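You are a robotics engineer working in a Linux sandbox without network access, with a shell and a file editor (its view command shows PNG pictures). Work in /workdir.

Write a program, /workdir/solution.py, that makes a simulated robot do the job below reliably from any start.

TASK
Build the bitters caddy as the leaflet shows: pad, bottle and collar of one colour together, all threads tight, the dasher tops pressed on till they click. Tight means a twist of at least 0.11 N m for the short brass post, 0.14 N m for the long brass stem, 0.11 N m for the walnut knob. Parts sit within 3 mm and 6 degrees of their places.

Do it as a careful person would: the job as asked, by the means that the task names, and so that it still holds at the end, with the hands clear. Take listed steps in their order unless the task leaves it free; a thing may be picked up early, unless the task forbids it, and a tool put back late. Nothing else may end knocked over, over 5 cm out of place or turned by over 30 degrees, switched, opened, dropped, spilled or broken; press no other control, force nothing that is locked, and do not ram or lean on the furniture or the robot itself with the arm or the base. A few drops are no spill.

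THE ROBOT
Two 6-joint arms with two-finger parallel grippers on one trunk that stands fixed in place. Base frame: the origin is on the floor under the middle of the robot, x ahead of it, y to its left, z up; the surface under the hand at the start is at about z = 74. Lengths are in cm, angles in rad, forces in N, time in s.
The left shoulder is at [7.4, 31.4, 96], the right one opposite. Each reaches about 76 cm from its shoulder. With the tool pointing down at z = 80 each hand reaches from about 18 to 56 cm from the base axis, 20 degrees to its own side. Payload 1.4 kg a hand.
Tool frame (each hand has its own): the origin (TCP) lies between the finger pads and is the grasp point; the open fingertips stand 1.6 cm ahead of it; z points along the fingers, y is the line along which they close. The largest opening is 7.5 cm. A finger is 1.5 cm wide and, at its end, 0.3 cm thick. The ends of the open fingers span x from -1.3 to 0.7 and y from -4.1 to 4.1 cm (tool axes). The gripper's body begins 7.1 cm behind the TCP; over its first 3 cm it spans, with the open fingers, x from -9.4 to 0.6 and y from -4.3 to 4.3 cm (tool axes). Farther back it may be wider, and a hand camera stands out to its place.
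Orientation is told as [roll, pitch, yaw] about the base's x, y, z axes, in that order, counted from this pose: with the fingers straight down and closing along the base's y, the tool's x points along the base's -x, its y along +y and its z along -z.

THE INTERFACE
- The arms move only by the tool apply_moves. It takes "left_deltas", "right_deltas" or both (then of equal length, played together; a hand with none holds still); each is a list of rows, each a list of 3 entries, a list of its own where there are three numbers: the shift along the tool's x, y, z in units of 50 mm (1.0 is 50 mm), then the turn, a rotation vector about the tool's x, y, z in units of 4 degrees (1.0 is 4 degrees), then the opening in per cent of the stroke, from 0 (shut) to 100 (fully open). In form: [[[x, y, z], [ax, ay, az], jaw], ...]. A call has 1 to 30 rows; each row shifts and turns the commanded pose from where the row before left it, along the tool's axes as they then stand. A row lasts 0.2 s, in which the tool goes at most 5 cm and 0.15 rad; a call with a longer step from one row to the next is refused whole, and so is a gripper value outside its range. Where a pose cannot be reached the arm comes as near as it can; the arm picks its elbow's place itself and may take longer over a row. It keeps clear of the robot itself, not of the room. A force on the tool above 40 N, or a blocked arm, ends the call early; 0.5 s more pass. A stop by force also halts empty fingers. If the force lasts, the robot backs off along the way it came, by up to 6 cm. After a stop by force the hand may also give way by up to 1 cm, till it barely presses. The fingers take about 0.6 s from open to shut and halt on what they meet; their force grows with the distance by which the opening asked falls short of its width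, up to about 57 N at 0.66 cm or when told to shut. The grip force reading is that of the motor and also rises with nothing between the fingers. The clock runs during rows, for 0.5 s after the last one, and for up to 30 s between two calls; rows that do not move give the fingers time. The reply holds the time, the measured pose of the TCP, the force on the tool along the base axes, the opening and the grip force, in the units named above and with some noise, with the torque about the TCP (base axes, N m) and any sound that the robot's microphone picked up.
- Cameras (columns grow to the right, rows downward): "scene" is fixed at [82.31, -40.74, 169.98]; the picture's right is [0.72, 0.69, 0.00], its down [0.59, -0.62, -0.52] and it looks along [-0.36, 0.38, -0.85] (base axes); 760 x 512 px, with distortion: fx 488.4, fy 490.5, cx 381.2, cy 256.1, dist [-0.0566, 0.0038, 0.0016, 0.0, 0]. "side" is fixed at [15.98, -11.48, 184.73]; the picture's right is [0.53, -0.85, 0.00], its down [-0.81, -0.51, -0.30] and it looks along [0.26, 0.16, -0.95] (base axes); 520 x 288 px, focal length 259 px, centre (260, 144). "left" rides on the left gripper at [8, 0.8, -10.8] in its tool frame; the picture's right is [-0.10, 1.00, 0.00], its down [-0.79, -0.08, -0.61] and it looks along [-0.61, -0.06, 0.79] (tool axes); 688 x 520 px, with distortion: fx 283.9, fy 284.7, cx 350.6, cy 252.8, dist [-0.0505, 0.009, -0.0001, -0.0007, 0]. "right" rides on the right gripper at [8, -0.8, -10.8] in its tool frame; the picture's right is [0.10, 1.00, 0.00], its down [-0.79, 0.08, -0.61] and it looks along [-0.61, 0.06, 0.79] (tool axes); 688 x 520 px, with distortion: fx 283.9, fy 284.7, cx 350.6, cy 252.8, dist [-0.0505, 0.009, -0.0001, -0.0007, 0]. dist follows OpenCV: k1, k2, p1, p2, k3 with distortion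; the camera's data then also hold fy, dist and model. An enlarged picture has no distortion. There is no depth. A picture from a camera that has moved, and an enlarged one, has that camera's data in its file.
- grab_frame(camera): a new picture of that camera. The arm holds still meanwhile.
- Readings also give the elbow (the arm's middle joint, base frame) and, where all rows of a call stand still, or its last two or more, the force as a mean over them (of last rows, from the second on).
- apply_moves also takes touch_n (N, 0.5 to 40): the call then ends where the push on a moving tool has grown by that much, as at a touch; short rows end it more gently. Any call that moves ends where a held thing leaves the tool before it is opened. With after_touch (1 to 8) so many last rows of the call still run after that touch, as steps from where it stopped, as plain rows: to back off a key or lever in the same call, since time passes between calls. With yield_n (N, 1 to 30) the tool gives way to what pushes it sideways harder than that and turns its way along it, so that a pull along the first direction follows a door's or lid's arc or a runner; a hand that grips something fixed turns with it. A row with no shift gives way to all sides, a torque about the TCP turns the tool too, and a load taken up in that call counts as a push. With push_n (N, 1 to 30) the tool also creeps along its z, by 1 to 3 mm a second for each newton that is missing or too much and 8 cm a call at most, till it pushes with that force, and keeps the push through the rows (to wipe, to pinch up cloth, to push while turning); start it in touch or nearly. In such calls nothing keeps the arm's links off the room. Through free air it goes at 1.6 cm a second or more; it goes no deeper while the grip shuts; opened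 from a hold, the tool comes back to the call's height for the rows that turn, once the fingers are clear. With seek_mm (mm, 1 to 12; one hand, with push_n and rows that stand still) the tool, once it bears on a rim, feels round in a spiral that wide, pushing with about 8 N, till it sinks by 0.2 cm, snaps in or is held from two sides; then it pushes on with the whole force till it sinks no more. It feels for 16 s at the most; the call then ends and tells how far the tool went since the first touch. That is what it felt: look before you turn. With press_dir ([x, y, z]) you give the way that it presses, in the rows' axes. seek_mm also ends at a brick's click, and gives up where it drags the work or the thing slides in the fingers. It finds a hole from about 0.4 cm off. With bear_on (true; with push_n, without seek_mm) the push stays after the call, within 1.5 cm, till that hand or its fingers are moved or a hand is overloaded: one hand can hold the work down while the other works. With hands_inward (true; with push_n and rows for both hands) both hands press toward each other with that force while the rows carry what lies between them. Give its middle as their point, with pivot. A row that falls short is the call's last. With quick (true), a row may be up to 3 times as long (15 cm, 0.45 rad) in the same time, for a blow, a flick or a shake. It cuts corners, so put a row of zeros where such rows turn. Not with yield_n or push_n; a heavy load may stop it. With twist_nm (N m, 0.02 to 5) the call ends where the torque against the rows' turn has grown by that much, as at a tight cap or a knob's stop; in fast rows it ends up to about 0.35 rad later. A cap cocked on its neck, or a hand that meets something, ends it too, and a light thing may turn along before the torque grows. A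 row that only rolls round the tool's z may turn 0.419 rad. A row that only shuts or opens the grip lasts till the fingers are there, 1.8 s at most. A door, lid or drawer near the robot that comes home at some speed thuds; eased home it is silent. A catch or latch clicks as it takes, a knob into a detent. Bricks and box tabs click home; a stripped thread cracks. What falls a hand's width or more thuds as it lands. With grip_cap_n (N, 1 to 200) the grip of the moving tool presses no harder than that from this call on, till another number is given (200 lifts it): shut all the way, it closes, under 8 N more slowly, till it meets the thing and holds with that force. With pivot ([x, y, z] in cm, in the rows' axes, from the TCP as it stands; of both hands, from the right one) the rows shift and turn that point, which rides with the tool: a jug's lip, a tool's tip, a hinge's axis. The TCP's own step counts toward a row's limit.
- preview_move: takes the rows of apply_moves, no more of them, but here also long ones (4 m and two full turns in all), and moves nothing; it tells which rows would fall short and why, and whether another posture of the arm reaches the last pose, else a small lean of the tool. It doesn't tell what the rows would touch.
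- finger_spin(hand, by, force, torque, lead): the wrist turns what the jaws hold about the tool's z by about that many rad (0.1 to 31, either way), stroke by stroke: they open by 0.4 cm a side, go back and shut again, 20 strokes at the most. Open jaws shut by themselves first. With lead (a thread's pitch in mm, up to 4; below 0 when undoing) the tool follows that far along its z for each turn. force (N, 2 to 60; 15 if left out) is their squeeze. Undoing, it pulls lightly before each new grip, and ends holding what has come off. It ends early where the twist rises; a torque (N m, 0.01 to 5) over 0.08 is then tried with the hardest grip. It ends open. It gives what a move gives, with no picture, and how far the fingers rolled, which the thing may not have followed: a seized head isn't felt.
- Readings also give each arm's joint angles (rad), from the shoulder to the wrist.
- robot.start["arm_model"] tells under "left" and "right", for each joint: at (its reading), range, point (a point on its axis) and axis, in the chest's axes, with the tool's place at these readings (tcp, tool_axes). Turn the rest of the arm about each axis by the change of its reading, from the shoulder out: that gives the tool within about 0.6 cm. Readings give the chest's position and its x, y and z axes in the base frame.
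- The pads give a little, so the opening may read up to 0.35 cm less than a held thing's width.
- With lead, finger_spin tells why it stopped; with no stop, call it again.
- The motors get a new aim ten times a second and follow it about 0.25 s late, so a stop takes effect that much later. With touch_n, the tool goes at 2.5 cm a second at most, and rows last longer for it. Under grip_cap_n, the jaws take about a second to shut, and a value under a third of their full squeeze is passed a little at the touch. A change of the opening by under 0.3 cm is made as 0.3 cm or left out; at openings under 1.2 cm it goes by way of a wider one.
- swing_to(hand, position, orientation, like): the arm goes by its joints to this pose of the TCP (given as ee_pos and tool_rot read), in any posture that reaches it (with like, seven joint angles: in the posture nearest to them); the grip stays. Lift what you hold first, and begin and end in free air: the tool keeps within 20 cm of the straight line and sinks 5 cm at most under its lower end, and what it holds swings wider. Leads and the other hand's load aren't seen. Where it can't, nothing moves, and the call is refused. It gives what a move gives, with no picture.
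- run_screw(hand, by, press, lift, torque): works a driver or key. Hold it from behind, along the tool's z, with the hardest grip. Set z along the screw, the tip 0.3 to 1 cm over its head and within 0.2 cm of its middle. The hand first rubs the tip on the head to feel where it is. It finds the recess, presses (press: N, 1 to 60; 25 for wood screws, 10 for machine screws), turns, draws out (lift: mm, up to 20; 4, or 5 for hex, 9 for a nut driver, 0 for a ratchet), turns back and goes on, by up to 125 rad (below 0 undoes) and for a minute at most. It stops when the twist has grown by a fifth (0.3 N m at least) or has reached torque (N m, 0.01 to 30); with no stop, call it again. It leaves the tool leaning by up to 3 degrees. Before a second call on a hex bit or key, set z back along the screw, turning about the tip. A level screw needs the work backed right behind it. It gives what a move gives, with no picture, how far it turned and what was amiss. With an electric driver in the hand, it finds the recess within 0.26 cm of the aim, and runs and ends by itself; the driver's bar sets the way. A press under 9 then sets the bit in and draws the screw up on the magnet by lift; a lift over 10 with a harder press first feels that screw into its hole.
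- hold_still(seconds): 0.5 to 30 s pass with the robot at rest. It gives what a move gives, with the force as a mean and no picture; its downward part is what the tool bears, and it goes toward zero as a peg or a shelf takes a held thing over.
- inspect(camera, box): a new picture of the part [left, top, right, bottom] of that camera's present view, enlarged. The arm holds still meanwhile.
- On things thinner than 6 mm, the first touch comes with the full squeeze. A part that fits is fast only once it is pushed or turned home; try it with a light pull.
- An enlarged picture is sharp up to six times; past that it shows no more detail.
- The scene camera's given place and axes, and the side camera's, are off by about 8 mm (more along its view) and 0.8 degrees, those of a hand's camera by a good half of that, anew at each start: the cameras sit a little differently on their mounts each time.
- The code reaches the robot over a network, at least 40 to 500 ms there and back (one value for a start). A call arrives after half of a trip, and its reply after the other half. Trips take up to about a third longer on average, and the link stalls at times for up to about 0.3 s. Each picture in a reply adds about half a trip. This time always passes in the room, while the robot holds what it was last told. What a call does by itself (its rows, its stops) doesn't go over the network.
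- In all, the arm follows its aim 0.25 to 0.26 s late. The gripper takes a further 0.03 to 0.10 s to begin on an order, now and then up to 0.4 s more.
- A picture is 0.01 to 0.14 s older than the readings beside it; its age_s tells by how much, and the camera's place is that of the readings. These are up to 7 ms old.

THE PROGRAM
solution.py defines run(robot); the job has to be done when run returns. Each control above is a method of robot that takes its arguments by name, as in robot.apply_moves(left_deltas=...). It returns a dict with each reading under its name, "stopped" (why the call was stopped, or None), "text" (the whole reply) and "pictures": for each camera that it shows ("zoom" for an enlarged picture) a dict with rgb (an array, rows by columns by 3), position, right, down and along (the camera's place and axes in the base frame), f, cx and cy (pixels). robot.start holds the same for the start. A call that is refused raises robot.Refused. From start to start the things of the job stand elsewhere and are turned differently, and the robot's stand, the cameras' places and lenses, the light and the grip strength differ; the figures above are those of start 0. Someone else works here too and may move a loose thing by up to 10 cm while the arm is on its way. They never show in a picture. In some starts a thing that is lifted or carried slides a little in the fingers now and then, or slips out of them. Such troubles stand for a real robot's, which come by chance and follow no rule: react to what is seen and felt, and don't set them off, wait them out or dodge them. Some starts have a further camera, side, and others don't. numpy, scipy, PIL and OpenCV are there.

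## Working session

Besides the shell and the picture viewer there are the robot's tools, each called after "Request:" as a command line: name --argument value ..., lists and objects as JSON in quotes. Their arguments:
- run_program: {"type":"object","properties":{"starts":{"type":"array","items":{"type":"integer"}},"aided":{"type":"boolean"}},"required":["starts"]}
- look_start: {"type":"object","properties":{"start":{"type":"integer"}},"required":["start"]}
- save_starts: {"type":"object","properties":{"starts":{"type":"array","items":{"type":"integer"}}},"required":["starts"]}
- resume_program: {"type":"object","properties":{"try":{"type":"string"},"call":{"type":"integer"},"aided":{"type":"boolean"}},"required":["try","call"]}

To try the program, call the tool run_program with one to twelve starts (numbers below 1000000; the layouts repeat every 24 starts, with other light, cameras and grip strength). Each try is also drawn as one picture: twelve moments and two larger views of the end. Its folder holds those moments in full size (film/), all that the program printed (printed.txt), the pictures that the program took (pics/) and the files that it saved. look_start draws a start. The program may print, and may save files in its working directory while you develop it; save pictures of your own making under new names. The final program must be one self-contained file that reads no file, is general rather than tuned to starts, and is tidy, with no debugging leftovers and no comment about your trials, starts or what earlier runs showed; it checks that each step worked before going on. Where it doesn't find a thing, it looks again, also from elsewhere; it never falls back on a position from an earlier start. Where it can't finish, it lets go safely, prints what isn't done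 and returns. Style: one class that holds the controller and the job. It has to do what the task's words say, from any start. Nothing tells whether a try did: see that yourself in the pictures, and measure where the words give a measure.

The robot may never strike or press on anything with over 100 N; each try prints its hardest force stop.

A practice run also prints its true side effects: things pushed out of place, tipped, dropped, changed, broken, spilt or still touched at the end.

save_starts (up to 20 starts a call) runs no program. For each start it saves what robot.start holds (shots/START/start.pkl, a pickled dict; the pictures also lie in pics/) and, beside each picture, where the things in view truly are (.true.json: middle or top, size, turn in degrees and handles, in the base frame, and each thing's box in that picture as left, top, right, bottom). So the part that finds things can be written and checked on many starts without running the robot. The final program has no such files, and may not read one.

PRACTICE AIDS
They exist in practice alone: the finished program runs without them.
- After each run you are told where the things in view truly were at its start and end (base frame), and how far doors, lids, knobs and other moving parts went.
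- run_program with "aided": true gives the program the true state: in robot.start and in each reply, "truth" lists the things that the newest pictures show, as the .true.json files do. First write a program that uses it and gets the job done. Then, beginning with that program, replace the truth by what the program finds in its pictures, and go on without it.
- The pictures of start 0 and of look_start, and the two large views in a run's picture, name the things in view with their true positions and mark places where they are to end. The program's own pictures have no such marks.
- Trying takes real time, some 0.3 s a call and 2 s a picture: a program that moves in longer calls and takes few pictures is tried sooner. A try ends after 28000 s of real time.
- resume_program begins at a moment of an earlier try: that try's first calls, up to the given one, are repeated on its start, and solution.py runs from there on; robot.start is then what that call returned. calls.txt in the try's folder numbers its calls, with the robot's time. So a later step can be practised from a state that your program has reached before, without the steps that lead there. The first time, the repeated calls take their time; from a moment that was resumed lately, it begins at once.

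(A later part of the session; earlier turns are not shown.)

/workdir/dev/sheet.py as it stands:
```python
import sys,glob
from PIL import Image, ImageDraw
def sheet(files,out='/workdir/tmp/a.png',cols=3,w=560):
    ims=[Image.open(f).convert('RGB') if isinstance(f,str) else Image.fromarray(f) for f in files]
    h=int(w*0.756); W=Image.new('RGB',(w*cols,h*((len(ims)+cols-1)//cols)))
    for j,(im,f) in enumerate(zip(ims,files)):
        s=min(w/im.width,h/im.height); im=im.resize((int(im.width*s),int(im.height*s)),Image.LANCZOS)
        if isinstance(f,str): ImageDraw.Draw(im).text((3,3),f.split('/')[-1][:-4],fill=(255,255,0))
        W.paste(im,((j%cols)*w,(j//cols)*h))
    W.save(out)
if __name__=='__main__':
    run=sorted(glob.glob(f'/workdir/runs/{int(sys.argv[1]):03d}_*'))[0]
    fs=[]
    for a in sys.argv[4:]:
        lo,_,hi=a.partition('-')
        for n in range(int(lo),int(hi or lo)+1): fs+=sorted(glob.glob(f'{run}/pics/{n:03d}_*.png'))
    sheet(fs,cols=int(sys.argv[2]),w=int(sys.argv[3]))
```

Request:
run_program --starts '[232,233,234,235,236,237,238,239,240,241,242,243]'

```text
start 232: the program ran to its end; ended at 2680 s after 1127 calls; force stops 0; side effects: none; picture: runs/050_start232/film.png
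truly, at the start (base frame, cm): marble caddy base middle [54.4, 2.5, 75.4], turned 47.0 degrees; walnut gallery plate middle [58.8, -32.8, 75.4], turned -91.0 degrees; orange bitters bottle middle [61.3, 33.3, 79.9], turned -90.0 degrees; orange neck collar middle [46.9, 36.6, 75.0], turned -96.0 degrees; red bitters bottle middle [61.3, 45.7, 79.9], turned -90.0 degrees; red neck collar middle [52.8, 27.1, 75.0], turned -90.0 degrees; green bitters bottle middle [61.3, 27.1, 79.9], turned -90.0 degrees; green neck collar middle [48.5, 44.9, 75.0], turned -162.0 degrees; blue bitters bottle middle [58.4, 39.0, 79.9], turned -70.0 degrees; blue neck collar middle [52.8, 33.3, 75.0], turned -90.0 degrees; short brass post middle [57.0, -44.7, 77.6], turned -91.0 degrees; long brass stem middle [62.5, -44.9, 78.4], turned -91.0 degrees; walnut knob middle [46.5, -45.0, 75.8], turned -91.0 degrees; steel dasher top middle [42.2, 43.9, 76.0], turned 52.0 degrees; steel dasher top middle [26.9, 34.9, 75.5], turned 135.0 degrees; steel dasher top middle [35.6, -24.0, 75.5], turned 101.0 degrees
truly, at the end (base frame, cm): marble caddy base middle [32.0, 0.6, 75.4], turned 48.0 degrees; walnut gallery plate middle [31.9, 0.6, 80.5], turned -44.0 degrees; orange bitters bottle middle [32.2, -5.1, 80.6], turned -148.0 degrees; orange neck collar middle [32.2, -5.1, 84.0], turned 106.0 degrees; red bitters bottle middle [37.7, 0.9, 80.6], turned -144.0 degrees; red neck collar middle [37.7, 0.9, 84.0], turned 64.0 degrees; green bitters bottle middle [31.6, 6.4, 80.6], turned -133.0 degrees; green neck collar middle [31.6, 6.3, 83.9], turned 165.0 degrees; blue bitters bottle middle [26.1, 0.4, 80.6], turned -144.0 degrees; blue neck collar middle [26.1, 0.5, 83.9], turned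 -164.0 degrees; short brass post middle [32.0, 0.6, 79.1], turned -12.0 degrees; long brass stem middle [32.0, 0.6, 85.3], turned -52.0 degrees; walnut knob middle [32.0, 0.6, 89.7], turned 54.0 degrees; steel dasher top middle [37.7, 0.9, 86.3], turned 109.0 degrees; steel dasher top middle [32.2, -5.1, 86.3], turned -44.0 degrees; steel dasher top middle [26.1, 0.4, 86.3], turned 180.0 degrees
Setback: the arm can't go that way
Setback: the arm can't go that way
Setback: the fingers rest on something beside the dasher
Setback: the fingers rest on something beside the dasher
Setback: the fingers rest on something beside the dasher
The caddy is built.

start 233: the program ran to its end; ended at 2223 s after 1001 calls; force stops 0; side effects: none; picture: runs/050_start233/film.png
truly, at the start (base frame, cm): marble caddy base middle [45.9, 16.6, 75.4], turned -168.0 degrees; walnut gallery plate middle [58.1, -14.8, 75.4], turned -91.0 degrees; orange bitters bottle middle [61.4, 48.1, 79.9], turned -89.0 degrees; orange neck collar middle [50.3, 55.2, 75.0], turned -34.0 degrees; red bitters bottle middle [61.3, 60.5, 79.9], turned -89.0 degrees; red neck collar middle [53.0, 41.9, 75.0], turned -89.0 degrees; green bitters bottle middle [61.5, 41.9, 79.9], turned -89.0 degrees; green neck collar middle [52.8, 60.4, 75.0], turned -89.0 degrees; blue bitters bottle middle [61.4, 54.3, 79.9], turned -89.0 degrees; blue neck collar middle [52.9, 48.1, 75.0], turned -89.0 degrees; short brass post middle [58.0, -27.6, 75.4], turned 119.0 degrees; long brass stem middle [61.9, -26.8, 78.4], turned -91.0 degrees; walnut knob middle [45.9, -27.1, 75.8], turned -91.0 degrees; steel dasher top middle [45.4, 54.2, 76.0], turned -89.0 degrees; steel dasher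 top middle [45.5, 44.9, 76.0], turned -89.0 degrees; steel dasher top middle [43.4, -10.3, 76.0], turned 63.0 degrees
truly, at the end (base frame, cm): marble caddy base middle [31.7, 1.0, 75.4], turned -139.0 degrees; walnut gallery plate middle [58.1, -14.8, 75.4], turned -91.0 degrees; orange bitters bottle middle [61.4, 48.1, 79.9], turned -89.0 degrees; orange neck collar middle [50.3, 55.2, 75.0], turned -34.0 degrees; red bitters bottle middle [61.3, 60.5, 79.9], turned -89.0 degrees; red neck collar middle [53.0, 41.9, 75.0], turned -89.0 degrees; green bitters bottle middle [61.5, 41.9, 79.9], turned -89.0 degrees; green neck collar middle [52.8, 60.4, 75.0], turned -89.0 degrees; blue bitters bottle middle [61.4, 54.3, 79.9], turned -89.0 degrees; blue neck collar middle [52.9, 48.1, 75.0], turned -89.0 degrees; short brass post middle [31.4, -4.3, 76.3], turned -17.0 degrees; long brass stem middle [61.9, -26.8, 78.4], turned -91.0 degrees; walnut knob middle [45.9, -27.1, 75.8], turned -91.0 degrees; steel dasher top middle [45.4, 54.2, 76.0], turned -89.0 degrees; steel dasher top middle [45.5, 44.9, 76.0], turned -89.0 degrees; steel dasher top middle [43.4, -10.3, 76.0], turned 63.0 degrees
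Setback: the brass post hasn't caught its thread
Setback: the brass post hasn't caught its thread
Setback: stopped in row 4 (right hand): the held thing left the tool; the commanded pose is now the measured one
Setback: the brass post isn't to be found
Setback: the brass post isn't to be found
Setback: the brass post isn't as it was seen
Setback: the brass post isn't to be found
Setback: the brass post isn't to be found
Setback: the brass post isn't to be found
Setback: the brass post isn't to be found
Giving up: too many setbacks
Not done: brass post, blue bottle, green bottle, red bottle, orange bottle, plate, brass stem, blue collar, green collar, red collar, orange collar, dasher, dasher, dasher, dasher, knob

start 234: the program ran to its end; ended at 2742 s after 1099 calls; force stops 0; side effects: none; picture: runs/050_start234/film.png
truly, at the start (base frame, cm): marble caddy base middle [47.1, 1.9, 75.4], turned 141.0 degrees; walnut gallery plate middle [58.3, -26.1, 75.4], turned -90.0 degrees; orange bitters bottle middle [61.3, 38.3, 79.9], turned -90.0 degrees; orange neck collar middle [52.8, 44.5, 75.0], turned -90.0 degrees; red bitters bottle middle [61.3, 50.7, 79.9], turned -90.0 degrees; red neck collar middle [50.7, 30.7, 75.0], turned -71.0 degrees; green bitters bottle middle [61.3, 32.1, 79.9], turned -90.0 degrees; green neck collar middle [52.8, 50.7, 75.0], turned -90.0 degrees; blue bitters bottle middle [58.5, 45.1, 79.9], turned 99.0 degrees; blue neck collar middle [55.9, 37.1, 75.0], turned -112.0 degrees; short brass post middle [52.6, -38.5, 75.4], turned -125.0 degrees; long brass stem middle [62.3, -38.1, 78.4], turned -90.0 degrees; walnut knob middle [46.3, -38.6, 75.8], turned -90.0 degrees; steel dasher top middle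 [45.3, 44.5, 76.0], turned -90.0 degrees; steel dasher top middle [45.3, 35.2, 76.0], turned -90.0 degrees; steel dasher top middle [35.7, -19.9, 75.5], turned -86.0 degrees
truly, at the end (base frame, cm): marble caddy base middle [32.5, 0.2, 75.4], turned 137.0 degrees; walnut gallery plate middle [32.5, 0.2, 80.5], turned -44.0 degrees; orange bitters bottle middle [38.3, 0.5, 80.6], turned -134.0 degrees; orange neck collar middle [38.2, 0.5, 83.9], turned -119.0 degrees; red bitters bottle middle [32.2, 6.0, 80.6], turned -134.0 degrees; red neck collar middle [32.2, 6.1, 83.9], turned -172.0 degrees; green bitters bottle middle [26.7, 0.0, 80.6], turned -136.0 degrees; green neck collar middle [26.7, 0.1, 83.9], turned -165.0 degrees; blue bitters bottle middle [32.7, -5.6, 80.6], turned 22.0 degrees; blue neck collar middle [32.6, -5.5, 83.9], turned 179.0 degrees; short brass post middle [32.5, 0.2, 79.1], turned 83.0 degrees; long brass stem middle [32.5, 0.2, 85.3], turned -50.0 degrees; walnut knob middle [32.5, 0.2, 89.7], turned 48.0 degrees; steel dasher top middle [38.3, 0.5, 86.3], turned 167.0 degrees; steel dasher top middle [32.2, 6.0, 86.3], turned -152.0 degrees; steel dasher top middle [26.7, 0.0, 86.3], turned -56.0 degrees
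Setback: the fingers rest on something beside the red collar
Setback: the fingers rest on something beside the red collar
Setback: the knob hasn't caught its thread
The caddy is built.

start 235: the program ran to its end; ended at 2508 s after 1080 calls; force stops 0; side effects: none; picture: runs/050_start235/film.png
truly, at the start (base frame, cm): marble caddy base middle [41.9, 10.0, 75.4], turned -134.0 degrees; walnut gallery plate middle [57.9, -24.8, 75.4], turned 91.0 degrees; orange bitters bottle middle [61.3, 38.3, 79.9], turned -90.0 degrees; orange neck collar middle [49.6, 43.6, 75.0], turned -84.0 degrees; red bitters bottle middle [61.3, 50.7, 79.9], turned -90.0 degrees; red neck collar middle [50.0, 32.5, 75.0], turned -166.0 degrees; green bitters bottle middle [61.3, 32.1, 79.9], turned -90.0 degrees; green neck collar middle [55.2, 50.9, 75.0], turned -132.0 degrees; blue bitters bottle middle [61.3, 44.5, 79.9], turned -90.0 degrees; blue neck collar middle [52.8, 38.3, 75.0], turned -90.0 degrees; short brass post middle [54.7, -38.5, 75.4], turned 42.0 degrees; long brass stem middle [62.6, -38.0, 78.4], turned -92.0 degrees; walnut knob middle [46.6, -38.0, 75.8], turned -92.0 degrees; steel dasher top middle [45.3, 44.5, 76.0], turned -90.0 degrees; steel dasher top middle [45.3, 35.2, 76.0], turned -90.0 degrees; steel dasher top middle [46.6, -30.3, 76.0], turned -175.0 degrees
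truly, at the end (base frame, cm): marble caddy base middle [30.5, 1.0, 75.4], turned -132.0 degrees; walnut gallery plate middle [30.6, 1.0, 80.5], turned 136.0 degrees; orange bitters bottle middle [30.3, 6.8, 80.6], turned -130.0 degrees; orange neck collar middle [30.3, 6.9, 83.9], turned -48.0 degrees; red bitters bottle middle [24.7, 0.7, 80.6], turned -177.0 degrees; red neck collar middle [24.7, 0.8, 83.9], turned 152.0 degrees; green bitters bottle middle [30.7, -4.7, 80.6], turned -144.0 degrees; green neck collar middle [30.7, -4.7, 83.9], turned 154.0 degrees; blue bitters bottle middle [36.3, 1.3, 80.6], turned -136.0 degrees; blue neck collar middle [36.3, 1.3, 83.9], turned -160.0 degrees; short brass post middle [30.5, 1.0, 79.1], turned 74.0 degrees; long brass stem middle [30.5, 1.0, 85.3], turned -48.0 degrees; walnut knob middle [30.5, 1.0, 89.7], turned 15.0 degrees; steel dasher top middle [36.3, 1.3, 86.3], turned -58.0 degrees; steel dasher top middle [30.7, -4.7, 86.3], turned -108.0 degrees; steel dasher top middle [30.3, 6.8, 86.3], turned -54.0 degrees
Setback: the plate doesn't go on
The caddy is built.

start 236: the program ran to its end; ended at 2510 s after 1111 calls; force stops 0; side effects: none; picture: runs/050_start236/film.png
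truly, at the start (base frame, cm): marble caddy base middle [54.1, 1.4, 75.4], turned -34.0 degrees; walnut gallery plate middle [58.9, -29.4, 75.4], turned -94.0 degrees; orange bitters bottle middle [61.3, 33.3, 79.9], turned -90.0 degrees; orange neck collar middle [52.8, 39.5, 75.0], turned -90.0 degrees; red bitters bottle middle [61.3, 45.7, 79.9], turned -90.0 degrees; red neck collar middle [50.9, 25.8, 75.0], turned -95.0 degrees; green bitters bottle middle [61.3, 27.1, 79.9], turned -90.0 degrees; green neck collar middle [52.8, 45.7, 75.0], turned -90.0 degrees; blue bitters bottle middle [61.3, 39.5, 79.9], turned -90.0 degrees; blue neck collar middle [49.5, 30.9, 75.0], turned 93.0 degrees; short brass post middle [48.9, -24.9, 75.4], turned 118.0 degrees; long brass stem middle [61.1, -42.8, 78.4], turned -93.0 degrees; walnut knob middle [45.1, -42.6, 75.8], turned -93.0 degrees; steel dasher top middle [29.8, 44.6, 75.5], turned -174.0 degrees; steel dasher top middle [45.3, 30.2, 76.0], turned -90.0 degrees; steel dasher top middle [35.1, -26.4, 75.5], turned 57.0 degrees
truly, at the end (base frame, cm): marble caddy base middle [31.9, 0.0, 75.4], turned -44.0 degrees; walnut gallery plate middle [31.9, 0.0, 80.5], turned -45.0 degrees; orange bitters bottle middle [26.1, -0.1, 80.6], turned -148.0 degrees; orange neck collar middle [26.1, 0.0, 83.9], turned -84.0 degrees; red bitters bottle middle [32.0, -5.8, 80.6], turned -159.0 degrees; red neck collar middle [32.0, -5.8, 83.9], turned 28.0 degrees; green bitters bottle middle [37.7, 0.1, 80.6], turned -118.0 degrees; green neck collar middle [37.7, 0.0, 83.9], turned -136.0 degrees; blue bitters bottle middle [31.8, 5.8, 80.6], turned -150.0 degrees; blue neck collar middle [31.7, 5.8, 83.9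], turned 51.0 degrees; short brass post middle [31.9, 0.0, 79.1], turned 89.0 degrees; long brass stem middle [31.9, 0.0, 85.3], turned -37.0 degrees; walnut knob middle [31.9, 0.0, 89.7], turned 57.0 degrees; steel dasher top middle [26.1, -0.1, 86.3], turned 138.0 degrees; steel dasher top middle [32.0, -5.8, 86.3], turned 89.0 degrees; steel dasher top middle [31.8, 5.8, 86.3], turned -164.0 degrees
Setback: the fingers rest on something beside the red collar
Setback: the fingers rest on something beside the red collar
The caddy is built.

start 237: the program ran to its end; ended at 3063 s after 1131 calls; force stops 0; side effects: none; picture: runs/050_start237/film.png
truly, at the start (base frame, cm): marble caddy base middle [42.1, 8.5, 75.4], turned -91.0 degrees; walnut gallery plate middle [59.7, -31.4, 75.4], turned -93.0 degrees; orange bitters bottle middle [61.5, 33.0, 79.9], turned -92.0 degrees; orange neck collar middle [50.2, 38.1, 75.0], turned 179.0 degrees; red bitters bottle middle [61.9, 45.4, 79.9], turned -92.0 degrees; red neck collar middle [49.5, 26.2, 75.0], turned -180.0 degrees; green bitters bottle middle [61.2, 26.8, 79.9], turned -92.0 degrees; green neck collar middle [53.4, 45.7, 75.0], turned -92.0 degrees; blue bitters bottle middle [61.7, 39.2, 79.9], turned -92.0 degrees; blue neck collar middle [50.1, 33.2, 75.0], turned -172.0 degrees; short brass post middle [53.8, -43.6, 75.4], turned -132.0 degrees; long brass stem middle [63.0, -43.6, 78.4], turned -93.0 degrees; walnut knob middle [47.0, -43.1, 75.8], turned -93.0 degrees; steel dasher top middle [45.7, 39.7, 76.0], turned -92.0 degrees; steel dasher top middle [45.4, 30.4, 76.0], turned -92.0 degrees; steel dasher top middle [33.2, -29.2, 75.5], turned -21.0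 degrees
truly, at the end (base frame, cm): marble caddy base middle [33.5, 0.5, 75.4], turned -134.0 degrees; walnut gallery plate middle [33.5, 0.4, 80.5], turned -46.0 degrees; orange bitters bottle middle [33.5, 6.3, 80.6], turned -133.0 degrees; orange neck collar middle [33.5, 6.4, 83.9], turned -162.0 degrees; red bitters bottle middle [27.7, 0.5, 80.6], turned -170.0 degrees; red neck collar middle [27.8, 0.6, 83.9], turned 33.0 degrees; green bitters bottle middle [33.5, -5.3, 80.6], turned -134.0 degrees; green neck collar middle [33.5, -5.2, 83.9], turned -162.0 degrees; blue bitters bottle middle [39.2, 0.5, 80.6], turned -151.0 degrees; blue neck collar middle [39.2, 0.5, 83.9], turned 60.0 degrees; short brass post middle [33.5, 0.5, 79.1], turned 86.0 degrees; long brass stem middle [33.5, 0.5, 85.3], turned -60.0 degrees; walnut knob middle [33.5, 0.5, 89.7], turned 66.0 degrees; steel dasher top middle [27.7, 0.5, 86.3], turned 175.0 degrees; steel dasher top middle [33.5, 6.3, 86.3], turned -87.0 degrees; steel dasher top middle [33.5, -5.3, 86.3], turned 39.0 degrees
Setback: the fingers rest on something beside the red collar
Setback: the fingers rest on something beside the red collar
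The caddy is built.

start 238: the program ran to its end; ended at 2473 s after 1083 calls; force stops 0; side effects: none; picture: runs/050_start238/film.png
truly, at the start (base frame, cm): marble caddy base middle [51.0, 8.9, 75.4], turned 36.0 degrees; walnut gallery plate middle [58.3, -26.1, 75.4], turned -90.0 degrees; orange bitters bottle middle [61.3, 38.3, 79.9], turned -90.0 degrees; orange neck collar middle [55.1, 45.8, 75.0], turned -173.0 degrees; red bitters bottle middle [61.3, 50.7, 79.9], turned -90.0 degrees; red neck collar middle [52.8, 32.1, 75.0], turned -90.0 degrees; green bitters bottle middle [61.3, 32.1, 79.9], turned -90.0 degrees; green neck collar middle [52.8, 50.7, 75.0], turned -90.0 degrees; blue bitters bottle middle [61.3, 44.5, 79.9], turned -90.0 degrees; blue neck collar middle [52.8, 38.3, 75.0], turned -90.0 degrees; short brass post middle [50.3, -38.8, 75.4], turned 84.0 degrees; long brass stem middle [62.3, -38.1, 78.4], turned -90.0 degrees; walnut knob middle [46.3, -38.6, 75.8], turned -90.0 degrees; steel dasher top middle [45.3, 44.5, 76.0], turned -90.0 degrees; steel dasher top middle [45.3, 35.2, 76.0], turned -90.0 degrees; steel dasher top middle [34.2, -19.6, 75.5], turned -120.0 degrees
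truly, at the end (base frame, cm): marble caddy base middle [33.2, 0.1, 75.4], turned 45.0 degrees; walnut gallery plate middle [33.2, 0.1, 80.5], turned -46.0 degrees; orange bitters bottle middle [33.2, -5.6, 80.6], turned -136.0 degrees; orange neck collar middle [33.2, -5.6, 83.9], turned 126.0 degrees; red bitters bottle middle [39.0, 0.2, 80.6], turned -150.0 degrees; red neck collar middle [39.0, 0.3, 83.9], turned -89.0 degrees; green bitters bottle middle [33.1, 5.9, 80.6], turned -133.0 degrees; green neck collar middle [33.0, 6.0, 83.9], turned -28.0 degrees; blue bitters bottle middle [27.4, 0.1, 80.6], turned -163.0 degrees; blue neck collar middle [27.4, 0.1, 83.9], turned 167.0 degrees; short brass post middle [33.2, 0.1, 79.1], turned 40.0 degrees; long brass stem middle [33.2, 0.1, 85.3], turned -27.0 degrees; walnut knob middle [33.2, 0.1, 89.7], turned 44.0 degrees; steel dasher top middle [39.0, 0.2, 86.3], turned -72.0 degrees; steel dasher top middle [33.2, -5.6, 86.3], turned 86.0 degrees; steel dasher top middle [33.1, 5.9, 86.3], turned -47.0 degrees
Setback: the plate doesn't go on
The caddy is built.

start 239: the program ran to its end; ended at 2421 s after 1055 calls; force stops 0; side effects: none; picture: runs/050_start239/film.png
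truly, at the start (base frame, cm): marble caddy base middle [48.6, 13.1, 75.4], turned -118.0 degrees; walnut gallery plate middle [58.1, -28.9, 75.4], turned -92.0 degrees; orange bitters bottle middle [61.3, 38.3, 79.9], turned -90.0 degrees; orange neck collar middle [52.8, 44.5, 75.0], turned -90.0 degrees; red bitters bottle middle [61.3, 50.7, 79.9], turned -90.0 degrees; red neck collar middle [52.8, 32.1, 75.0], turned -90.0 degrees; green bitters bottle middle [61.3, 32.1, 79.9], turned -90.0 degrees; green neck collar middle [52.8, 50.7, 75.0], turned -90.0 degrees; blue bitters bottle middle [61.3, 44.5, 79.9], turned -90.0 degrees; blue neck collar middle [52.8, 38.3, 75.0], turned -90.0 degrees; short brass post middle [51.8, -42.2, 75.4], turned 38.0 degrees; long brass stem middle [61.7, -41.1, 78.4], turned -92.0 degrees; walnut knob middle [45.7, -41.0, 75.8], turned -92.0 degrees; steel dasher top middle [42.3, 49.2, 76.0], turned 99.0 degrees; steel dasher top middle [45.3, 35.2, 76.0], turned -90.0 degrees; steel dasher top middle [35.1, -26.4, 75.5], turned 73.0 degrees
truly, at the end (base frame, cm): marble caddy base middle [32.9, 0.8, 75.4], turned -133.0 degrees; walnut gallery plate middle [32.8, 0.8, 80.5], turned -44.0 degrees; orange bitters bottle middle [32.6, 6.6, 80.6], turned -134.0 degrees; orange neck collar middle [32.6, 6.6, 83.9], turned -39.0 degrees; red bitters bottle middle [27.1, 0.8, 80.6], turned -170.0 degrees; red neck collar middle [27.0, 0.8, 83.9], turned -152.0 degrees; green bitters bottle middle [33.0, -4.9, 80.6], turned -147.0 degrees; green neck collar middle [33.0, -4.9, 83.9], turned -166.0 degrees; blue bitters bottle middle [38.6, 1.0, 80.6], turned -146.0 degrees; blue neck collar middle [38.6, 1.0, 83.9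], turned -147.0 degrees; short brass post middle [32.9, 0.8, 79.1], turned 54.0 degrees; long brass stem middle [32.9, 0.8, 85.3], turned -41.0 degrees; walnut knob middle [32.9, 0.8, 89.7], turned 69.0 degrees; steel dasher top middle [33.0, -4.9, 86.3], turned 98.0 degrees; steel dasher top middle [27.1, 0.8, 86.3], turned -180.0 degrees; steel dasher top middle [32.6, 6.6, 86.3], turned 12.0 degrees
The caddy is built.

start 240: the program ran to its end; ended at 2299 s after 1031 calls; force stops 0; side effects: none; picture: runs/050_start240/film.png
truly, at the start (base frame, cm): marble caddy base middle [43.2, 9.0, 75.4], turned 157.0 degrees; walnut gallery plate middle [58.6, -26.2, 75.4], turned -87.0 degrees; orange bitters bottle middle [61.3, 38.3, 79.9], turned -90.0 degrees; orange neck collar middle [46.7, 47.4, 75.0], turned -41.0 degrees; red bitters bottle middle [61.3, 50.7, 79.9], turned -90.0 degrees; red neck collar middle [56.3, 30.8, 75.0], turned 93.0 degrees; green bitters bottle middle [61.3, 32.1, 79.9], turned -90.0 degrees; green neck collar middle [52.8, 50.7, 75.0], turned -90.0 degrees; blue bitters bottle middle [61.3, 44.5, 79.9], turned -90.0 degrees; blue neck collar middle [50.6, 36.5, 75.0], turned 147.0 degrees; short brass post middle [57.7, -38.2, 77.6], turned -87.0 degrees; long brass stem middle [63.2, -37.9, 78.4], turned -87.0 degrees; walnut knob middle [47.2, -39.3, 75.8], turned -87.0 degrees; steel dasher top middle [27.2, 38.8, 75.5], turned 37.0 degrees; steel dasher top middle [45.3, 35.2, 76.0], turned -90.0 degrees; steel dasher top middle [35.4, -24.6, 75.5], turned 101.0 degrees
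truly, at the end (base frame, cm): marble caddy base middle [33.3, -0.3, 75.4], turned 137.0 degrees; walnut gallery plate middle [33.3, -0.4, 80.5], turned -44.0 degrees; orange bitters bottle middle [39.0, -0.2, 80.6], turned -151.0 degrees; orange neck collar middle [39.0, -0.2, 83.9], turned -141.0 degrees; red bitters bottle middle [33.1, 5.5, 80.6], turned -144.0 degrees; red neck collar middle [33.0, 5.5, 83.9], turned 10.0 degrees; green bitters bottle middle [27.5, -0.5, 80.6], turned -147.0 degrees; green neck collar middle [27.5, -0.4, 83.9], turned -163.0 degrees; blue bitters bottle middle [33.5, -6.1, 80.6], turned -165.0 degrees; blue neck collar middle [33.5, -6.0, 83.9], turned 138.0 degrees; short brass post middle [33.3, -0.3, 79.1], turned -15.0 degrees; long brass stem middle [33.3, -0.3, 85.3], turned -44.0 degrees; walnut knob middle [33.3, -0.3, 89.7], turned 91.0 degrees; steel dasher top middle [39.0, -0.2, 86.3], turned -115.0 degrees; steel dasher top middle [33.1, 5.5, 86.3], turned -149.0 degrees; steel dasher top middle [33.5, -6.1, 86.3], turned 148.0 degrees
Setback: the fingers rest on something beside the red collar
Setback: the fingers rest on something beside the red collar
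The caddy is built.

start 241: the program ran to its end; ended at 2539 s after 1154 calls; force stops 0; side effects: none; picture: runs/050_start241/film.png
truly, at the start (base frame, cm): marble caddy base middle [45.0, 6.4, 75.4], turned -133.0 degrees; walnut gallery plate middle [58.3, -26.1, 75.4], turned -90.0 degrees; orange bitters bottle middle [61.3, 37.9, 79.9], turned -91.0 degrees; orange neck collar middle [52.9, 44.3, 75.0], turned -91.0 degrees; red bitters bottle middle [61.6, 50.3, 79.9], turned -91.0 degrees; red neck collar middle [50.2, 31.2, 75.0], turned -80.0 degrees; green bitters bottle middle [61.1, 31.7, 79.9], turned -91.0 degrees; green neck collar middle [53.1, 50.5, 75.0], turned -91.0 degrees; blue bitters bottle middle [61.4, 44.1, 79.9], turned -91.0 degrees; blue neck collar middle [52.8, 38.1, 75.0], turned -91.0 degrees; short brass post middle [51.0, -39.1, 75.4], turned -102.0 degrees; long brass stem middle [62.3, -38.1, 78.4], turned -90.0 degrees; walnut knob middle [46.3, -38.6, 75.8], turned -90.0 degrees; steel dasher top middle [45.4, 44.5, 76.0], turned -91.0 degrees; steel dasher top middle [45.2, 35.2, 76.0], turned -91.0 degrees; steel dasher top middle [45.3, -29.4, 76.0], turned 112.0 degrees
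truly, at the end (base frame, cm): marble caddy base middle [32.2, 0.9, 75.4], turned -133.0 degrees; walnut gallery plate middle [32.2, 0.9, 80.5], turned -44.0 degrees; orange bitters bottle middle [32.0, 6.8, 80.6], turned -128.0 degrees; orange neck collar middle [31.9, 6.8, 84.0], turned -28.0 degrees; red bitters bottle middle [26.4, 0.8, 80.6], turned 175.0 degrees; red neck collar middle [26.4, 0.9, 83.9], turned 165.0 degrees; green bitters bottle middle [32.4, -4.9, 80.6], turned -135.0 degrees; green neck collar middle [32.3, -4.8, 83.9], turned -166.0 degrees; blue bitters bottle middle [37.9, 1.1, 80.6], turned -152.0 degrees; blue neck collar middle [37.9, 1.2, 83.9], turned -146.0 degrees; short brass post middle [32.2, 0.9, 79.1], turned 76.0 degrees; long brass stem middle [32.2, 0.9, 85.3], turned -58.0 degrees; walnut knob middle [32.2, 0.9, 89.7], turned 70.0 degrees; steel dasher top middle [26.4, 0.8, 86.3], turned -177.0 degrees; steel dasher top middle [32.0, 6.8, 86.3], turned -94.0 degrees; steel dasher top middle [32.4, -4.9, 86.3], turned 171.0 degrees
Setback: stopped in row 6 (right hand): the held thing left the tool; the commanded pose is now the measured one
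Setback: the blue bottle isn't as it was seen
Setback: the blue collar isn't as it was seen
Setback: the fingers rest on something beside the red collar
Setback: the dasher isn't as it was seen
The caddy is built.

start 242: the program ran to its end; ended at 2526 s after 1101 calls; force stops 0; side effects: none; picture: runs/050_start242/film.png
truly, at the start (base frame, cm): marble caddy base middle [52.8, 13.8, 75.4], turned 173.0 degrees; walnut gallery plate middle [60.2, -21.1, 75.4], turned -92.0 degrees; orange bitters bottle middle [61.3, 43.1, 79.9], turned -91.0 degrees; orange neck collar middle [50.0, 49.4, 75.0], turned 107.0 degrees; red bitters bottle middle [61.5, 55.5, 79.9], turned -91.0 degrees; red neck collar middle [52.6, 37.1, 75.0], turned -91.0 degrees; green bitters bottle middle [61.1, 36.9, 79.9], turned -91.0 degrees; green neck collar middle [53.0, 55.7, 75.0], turned -91.0 degrees; blue bitters bottle middle [61.4, 49.3, 79.9], turned -91.0 degrees; blue neck collar middle [52.8, 43.3, 75.0], turned -91.0 degrees; short brass post middle [58.3, -33.0, 77.6], turned -92.0 degrees; long brass stem middle [63.8, -33.2, 78.4], turned -92.0 degrees; walnut knob middle [47.8, -33.2, 75.8], turned -92.0 degrees; steel dasher top middle [45.0, 54.2, 76.0], turned 132.0 degrees; steel dasher top middle [45.2, 40.3, 76.0], turned -91.0 degrees; steel dasher top middle [35.4, -21.2, 75.5], turned 173.0 degrees
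truly, at the end (base frame, cm): marble caddy base middle [30.9, 1.2, 75.4], turned 138.0 degrees; walnut gallery plate middle [30.8, 1.2, 80.5], turned -43.0 degrees; orange bitters bottle middle [36.6, 1.5, 80.6], turned -148.0 degrees; orange neck collar middle [36.6, 1.5, 83.9], turned 89.0 degrees; red bitters bottle middle [30.5, 7.0, 80.6], turned 179.0 degrees; red neck collar middle [30.4, 7.0, 84.0], turned -137.0 degrees; green bitters bottle middle [25.1, 1.0, 80.6], turned -151.0 degrees; green neck collar middle [25.1, 1.0, 83.9], turned -164.0 degrees; blue bitters bottle middle [31.1, -4.5, 80.6], turned -169.0 degrees; blue neck collar middle [31.2, -4.5, 83.9], turned -162.0 degrees; short brass post middle [30.9, 1.2, 79.1], turned 3.0 degrees; long brass stem middle [30.9, 1.2, 85.3], turned 147.0 degrees; walnut knob middle [30.9, 1.2, 89.7], turned 15.0 degrees; steel dasher top middle [25.1, 1.0, 86.3], turned 118.0 degrees; steel dasher top middle [31.1, -4.5, 86.3], turned 149.0 degrees; steel dasher top middle [36.6, 1.5, 86.3], turned -127.0 degrees
Setback: stopped in row 9 (right hand): the held thing left the tool; the commanded pose is now the measured one
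The caddy is built.

start 243: the program ran to its end; ended at 2755 s after 1077 calls; force stops 0; side effects: none; picture: runs/050_start243/film.png
truly, at the start (base frame, cm): marble caddy base middle [52.1, 3.4, 75.4], turned 119.0 degrees; walnut gallery plate middle [58.6, -30.4, 75.4], turned -90.0 degrees; orange bitters bottle middle [61.3, 33.3, 79.9], turned -90.0 degrees; orange neck collar middle [52.8, 39.5, 75.0], turned -90.0 degrees; red bitters bottle middle [61.3, 45.7, 79.9], turned -90.0 degrees; red neck collar middle [55.8, 25.8, 75.0], turned -118.0 degrees; green bitters bottle middle [61.3, 27.1, 79.9], turned -90.0 degrees; green neck collar middle [52.8, 45.7, 75.0], turned -90.0 degrees; blue bitters bottle middle [61.3, 39.5, 79.9], turned -90.0 degrees; blue neck collar middle [50.7, 32.3, 75.0], turned -166.0 degrees; short brass post middle [52.8, -42.3, 75.4], turned 56.0 degrees; long brass stem middle [62.6, -42.4, 78.4], turned -90.0 degrees; walnut knob middle [46.6, -42.9, 75.8], turned -90.0 degrees; steel dasher top middle [46.3, 44.8, 76.0], turned -50.0 degrees; steel dasher top middle [45.3, 30.2, 76.0], turned -90.0 degrees; steel dasher top middle [45.8, -24.2, 76.0], turned -116.0 degrees
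truly, at the end (base frame, cm): marble caddy base middle [31.3, 0.0, 75.4], turned 136.0 degrees; walnut gallery plate middle [31.3, -0.1, 80.5], turned -45.0 degrees; orange bitters bottle middle [37.1, 0.1, 80.6], turned -134.0 degrees; orange neck collar middle [37.1, 0.2, 83.9], turned -104.0 degrees; red bitters bottle middle [31.2, 5.8, 80.6], turned -142.0 degrees; red neck collar middle [31.2, 5.8, 83.9], turned 121.0 degrees; green bitters bottle middle [25.6, -0.1, 80.6], turned -149.0 degrees; green neck collar middle [25.5, 0.0, 83.9], turned -164.0 degrees; blue bitters bottle middle [31.4, -5.9, 80.6], turned -149.0 degrees; blue neck collar middle [31.3, -5.8, 83.9], turned 164.0 degrees; short brass post middle [31.3, 0.0, 79.1], turned 82.0 degrees; long brass stem middle [31.3, 0.0, 85.3], turned -45.0 degrees; walnut knob middle [31.3, 0.0, 89.7], turned 56.0 degrees; steel dasher top middle [37.1, 0.1, 86.3], turned 8.0 degrees; steel dasher top middle [31.2, 5.8, 86.3], turned -148.0 degrees; steel dasher top middle [31.4, -5.9, 86.3], turned -55.0 degrees
Setback: the fingers rest on something beside the red collar
Setback: the fingers rest on something beside the red collar
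The caddy is built.
```

```bash
cd /workdir; cmp solution.py tmp/final_v3.py && echo same_v3; ls runs/050_start233; ls runs/050_start233/pics | wc -l; cat runs/050_start233/printed.txt; grep -n -i "left the tool\|thud\|sound" runs/050_start233/calls.txt | head; tail -5 runs/050_start233/calls.txt | cut -c1-250
```

```text
same_v3
calls.txt
film
film.png
pics
printed.txt
solution.py
784
Setback: the brass post hasn't caught its thread
Setback: the brass post hasn't caught its thread
Setback: stopped in row 4 (right hand): the held thing left the tool; the commanded pose is now the measured one
Setback: the brass post isn't to be found
Setback: the brass post isn't to be found
Setback: the brass post isn't as it was seen
Setback: the brass post isn't to be found
Setback: the brass post isn't to be found
Setback: the brass post isn't to be found
Setback: the brass post isn't to be found
Giving up: too many setbacks
Not done: brass post, blue bottle, green bottle, red bottle, orange bottle, plate, brass stem, blue collar, green collar, red collar, orange collar, dasher, dasher, dasher, dasher, knob
997 2219.2 s inspect
998 2220.8 s apply_moves
999 2220.9 s inspect
1000 2223.1 s apply_moves
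1001 2223.1 s inspect
```

View /workdir/runs/050_start233/film.png

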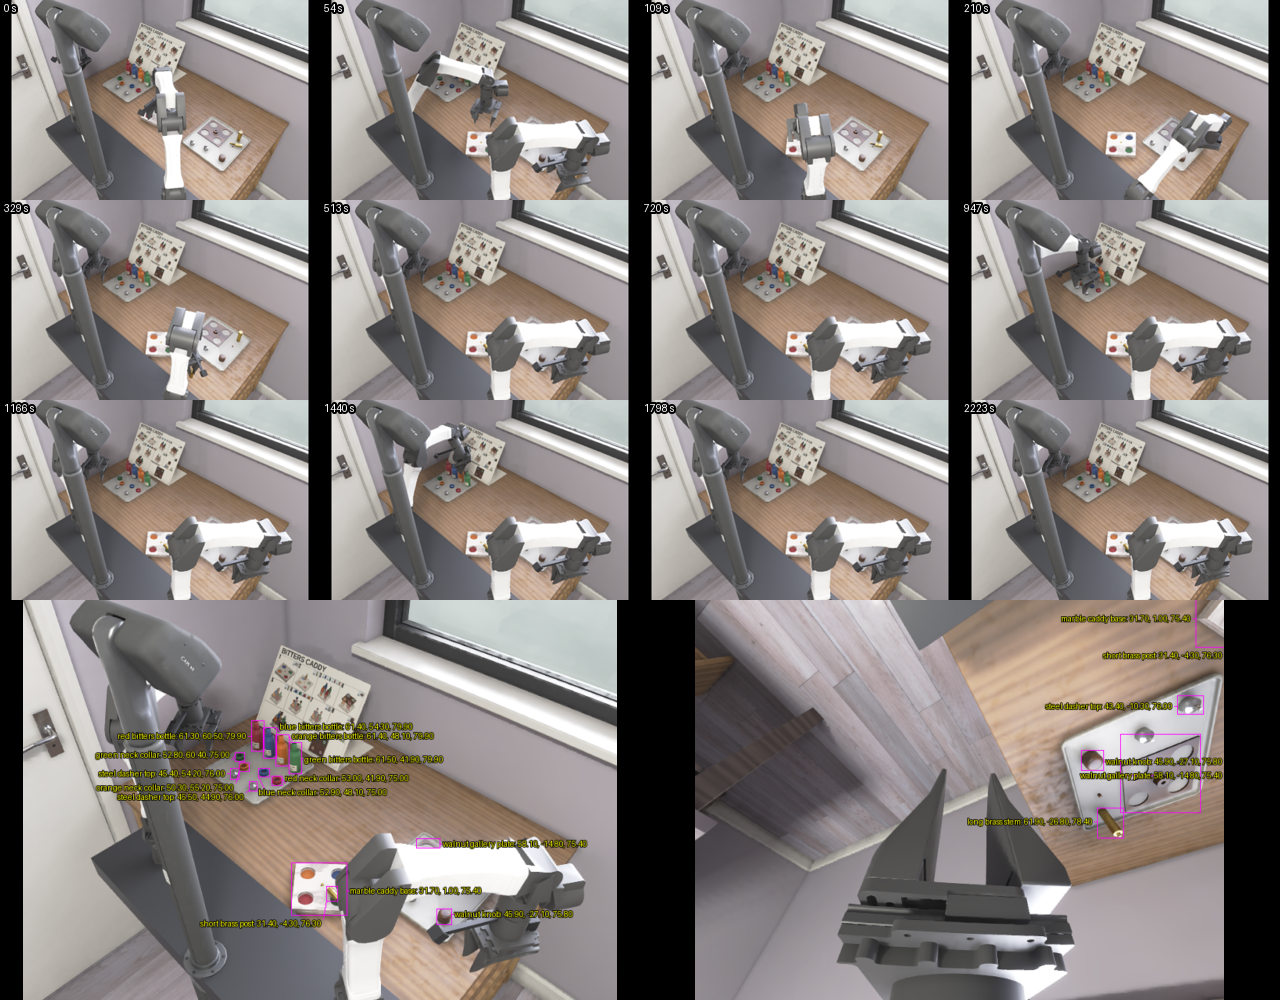

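View /workdir/runs/050_start243/film.png

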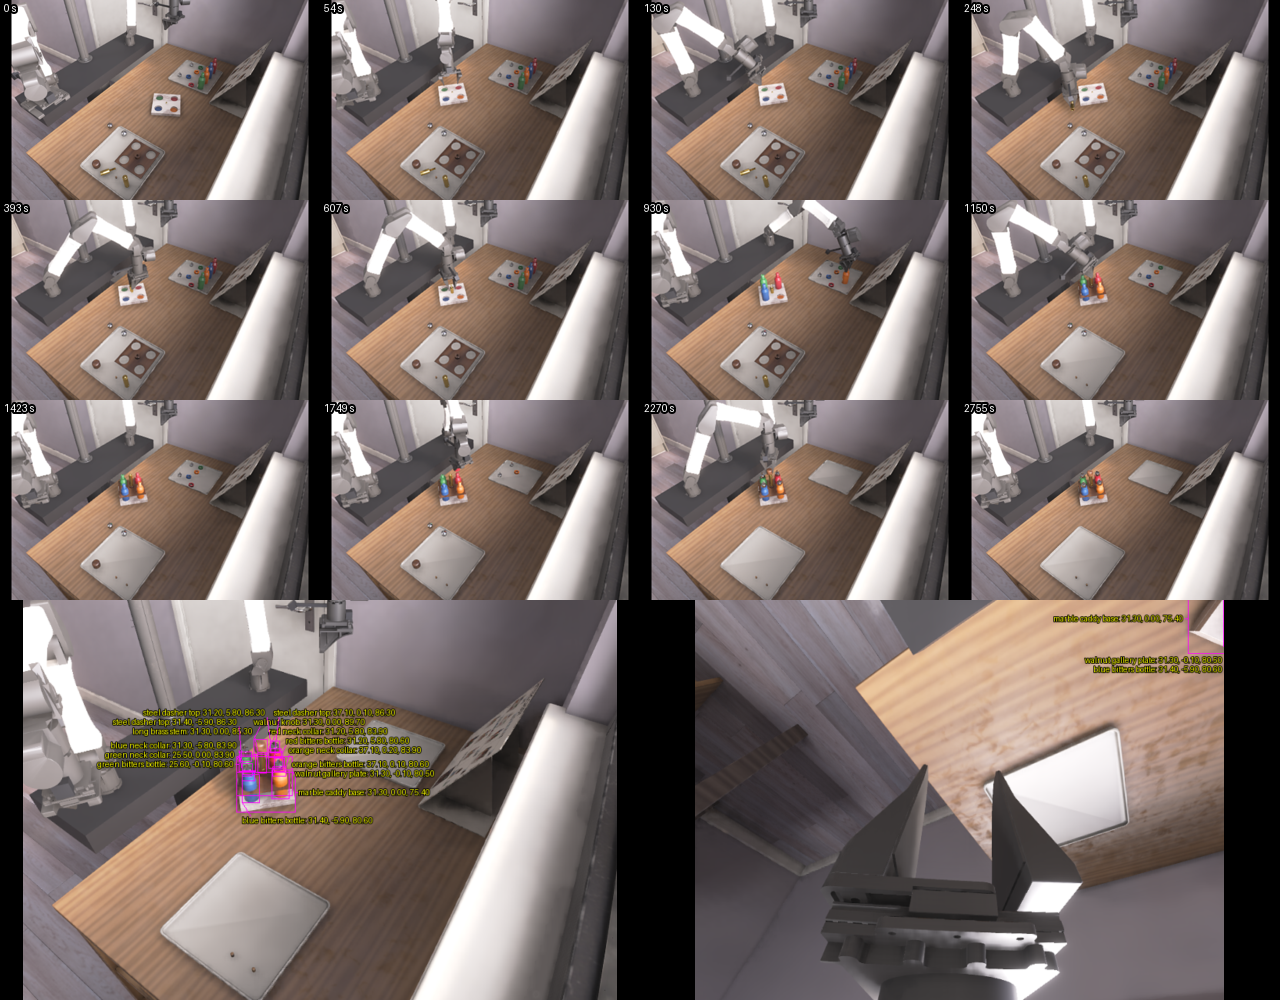

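```bash
cd /workdir; cat tmp/t24.py; ls runs/050_start233/pics | grep zoom | grep png | head -60 | tr '\n' ' '; awk '{print $1,$2,$4}' runs/050_start233/calls.txt | sed -n 95,215p | tr '\n' ';'
```

```text
import sys,glob,os; sys.path.insert(0,'/workdir/dev')
from sheet import sheet
run=sys.argv[1]; ps=sorted(glob.glob(run+'/pics/*_zoom.png'),key=lambda f:int(os.path.basename(f).split('_')[0]))
idx=[]
for a in sys.argv[4:]:
    lo,_,hi=a.partition('-'); idx+=range(int(lo),int(hi or lo)+1)
sheet([ps[i-1] for i in idx],cols=int(sys.argv[2]),w=int(sys.argv[3]))
005_zoom.png 008_zoom.png 011_zoom.png 013_zoom.png 017_zoom.png 032_zoom.png 034_zoom.png 037_zoom.png 041_zoom.png 044_zoom.png 046_zoom.png 049_zoom.png 054_zoom.png 058_zoom.png 060_zoom.png 063_zoom.png 067_zoom.png 070_zoom.png 072_zoom.png 075_zoom.png 077_zoom.png 079_zoom.png 082_zoom.png 084_zoom.png 086_zoom.png 088_zoom.png 092_zoom.png 094_zoom.png 096_zoom.png 099_zoom.png 1002_zoom.png 1004_zoom.png 1006_zoom.png 1008_zoom.png 1010_zoom.png 1012_zoom.png 1014_zoom.png 1016_zoom.png 1018_zoom.png 101_zoom.png 1020_zoom.png 1022_zoom.png 1024_zoom.png 1027_zoom.png 1029_zoom.png 1031_zoom.png 1033_zoom.png 1035_zoom.png 1037_zoom.png 1039_zoom.png 103_zoom.png 1041_zoom.png 1044_zoom.png 1046_zoom.png 1048_zoom.png 1050_zoom.png 1052_zoom.png 1054_zoom.png 1057_zoom.png 1059_zoom.png 95 200.3 apply_moves;96 203.6 apply_moves;97 207.0 apply_moves;98 210.4 apply_moves;99 211.9 apply_moves;100 214.5 apply_moves;101 214.5 inspect;102 223.8 apply_moves;103 226.5 apply_moves;104 229.9 apply_moves;105 233.3 apply_moves;106 233.3 inspect;107 236.4 apply_moves;108 239.3 apply_moves;109 241.5 apply_moves;110 242.7 apply_moves;111 244.6 apply_moves;112 245.6 apply_moves;113 246.4 swing_to;114 249.3 apply_moves;115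 252.7 apply_moves;116 252.8 inspect;117 254.3 apply_moves;118 257.6 apply_moves;119 257.7 inspect;120 259.3 apply_moves;121 261.4 apply_moves;122 264.8 apply_moves;123 266.1 apply_moves;124 269.1 apply_moves;125 269.1 inspect;126 275.6 apply_moves;127 279.0 apply_moves;128 282.3 apply_moves;129 282.4 inspect;130 284.9 apply_moves;131 287.8 apply_moves;132 290.0 apply_moves;133 291.1 apply_moves;134 293.3 apply_moves;135 294.5 apply_moves;136 295.4 swing_to;137 298.1 apply_moves;138 301.5 apply_moves;139 301.5 inspect;140 303.4 apply_moves;141 306.8 apply_moves;142 306.9 inspect;143 308.5 apply_moves;144 311.9 apply_moves;145 311.9 inspect;146 313.1 apply_moves;147 316.5 apply_moves;148 316.6 inspect;149 317.8 apply_moves;150 320.8 apply_moves;151 324.2 apply_moves;152 325.7 apply_moves;153 328.7 apply_moves;154 331.7 apply_moves;155 333.1 apply_moves;156 336.4 apply_moves;157 339.8 apply_moves;158 339.9 inspect;159 342.4 apply_moves;160 345.7 apply_moves;161 345.8 inspect;162 346.8 apply_moves;163 350.2 apply_moves;164 353.5 apply_moves;165 356.9 apply_moves;166 360.2 apply_moves;167 362.0 apply_moves;168 365.4 apply_moves;169 366.4 apply_moves;170 368.9 apply_moves;171 371.9 apply_moves;172 374.8 apply_moves;173 377.4 apply_moves;174 380.4 apply_moves;175 381.8 apply_moves;176 385.1 apply_moves;177 385.2 inspect;178 387.5 apply_moves;179 390.9 apply_moves;180 390.9 inspect;181 392.1 apply_moves;182 395.4 apply_moves;183 398.8 apply_moves;184 402.1 apply_moves;185 403.9 apply_moves;186 407.3 apply_moves;187 408.2 apply_moves;188 410.8 apply_moves;189 413.8 apply_moves;190 416.7 apply_moves;191 419.3 apply_moves;192 421.7 apply_moves;193 423.7 apply_moves;194 424.8 apply_moves;195 427.4 apply_moves;196 428.2 swing_to;197 433.1 apply_moves;198 437.5 apply_moves;199 437.5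 inspect;200 439.3 apply_moves;201 439.4 inspect;202 443.7 apply_moves;203 447.7 apply_moves;204 447.8 inspect;205 452.1 apply_moves;206 456.4 apply_moves;207 456.4 inspect;208 458.4 apply_moves;209 458.4 inspect;210 460.6 apply_moves;211 460.7 inspect;212 464.8 apply_moves;213 468.8 apply_moves;214 468.9 inspect;215 473.3 apply_moves;
```

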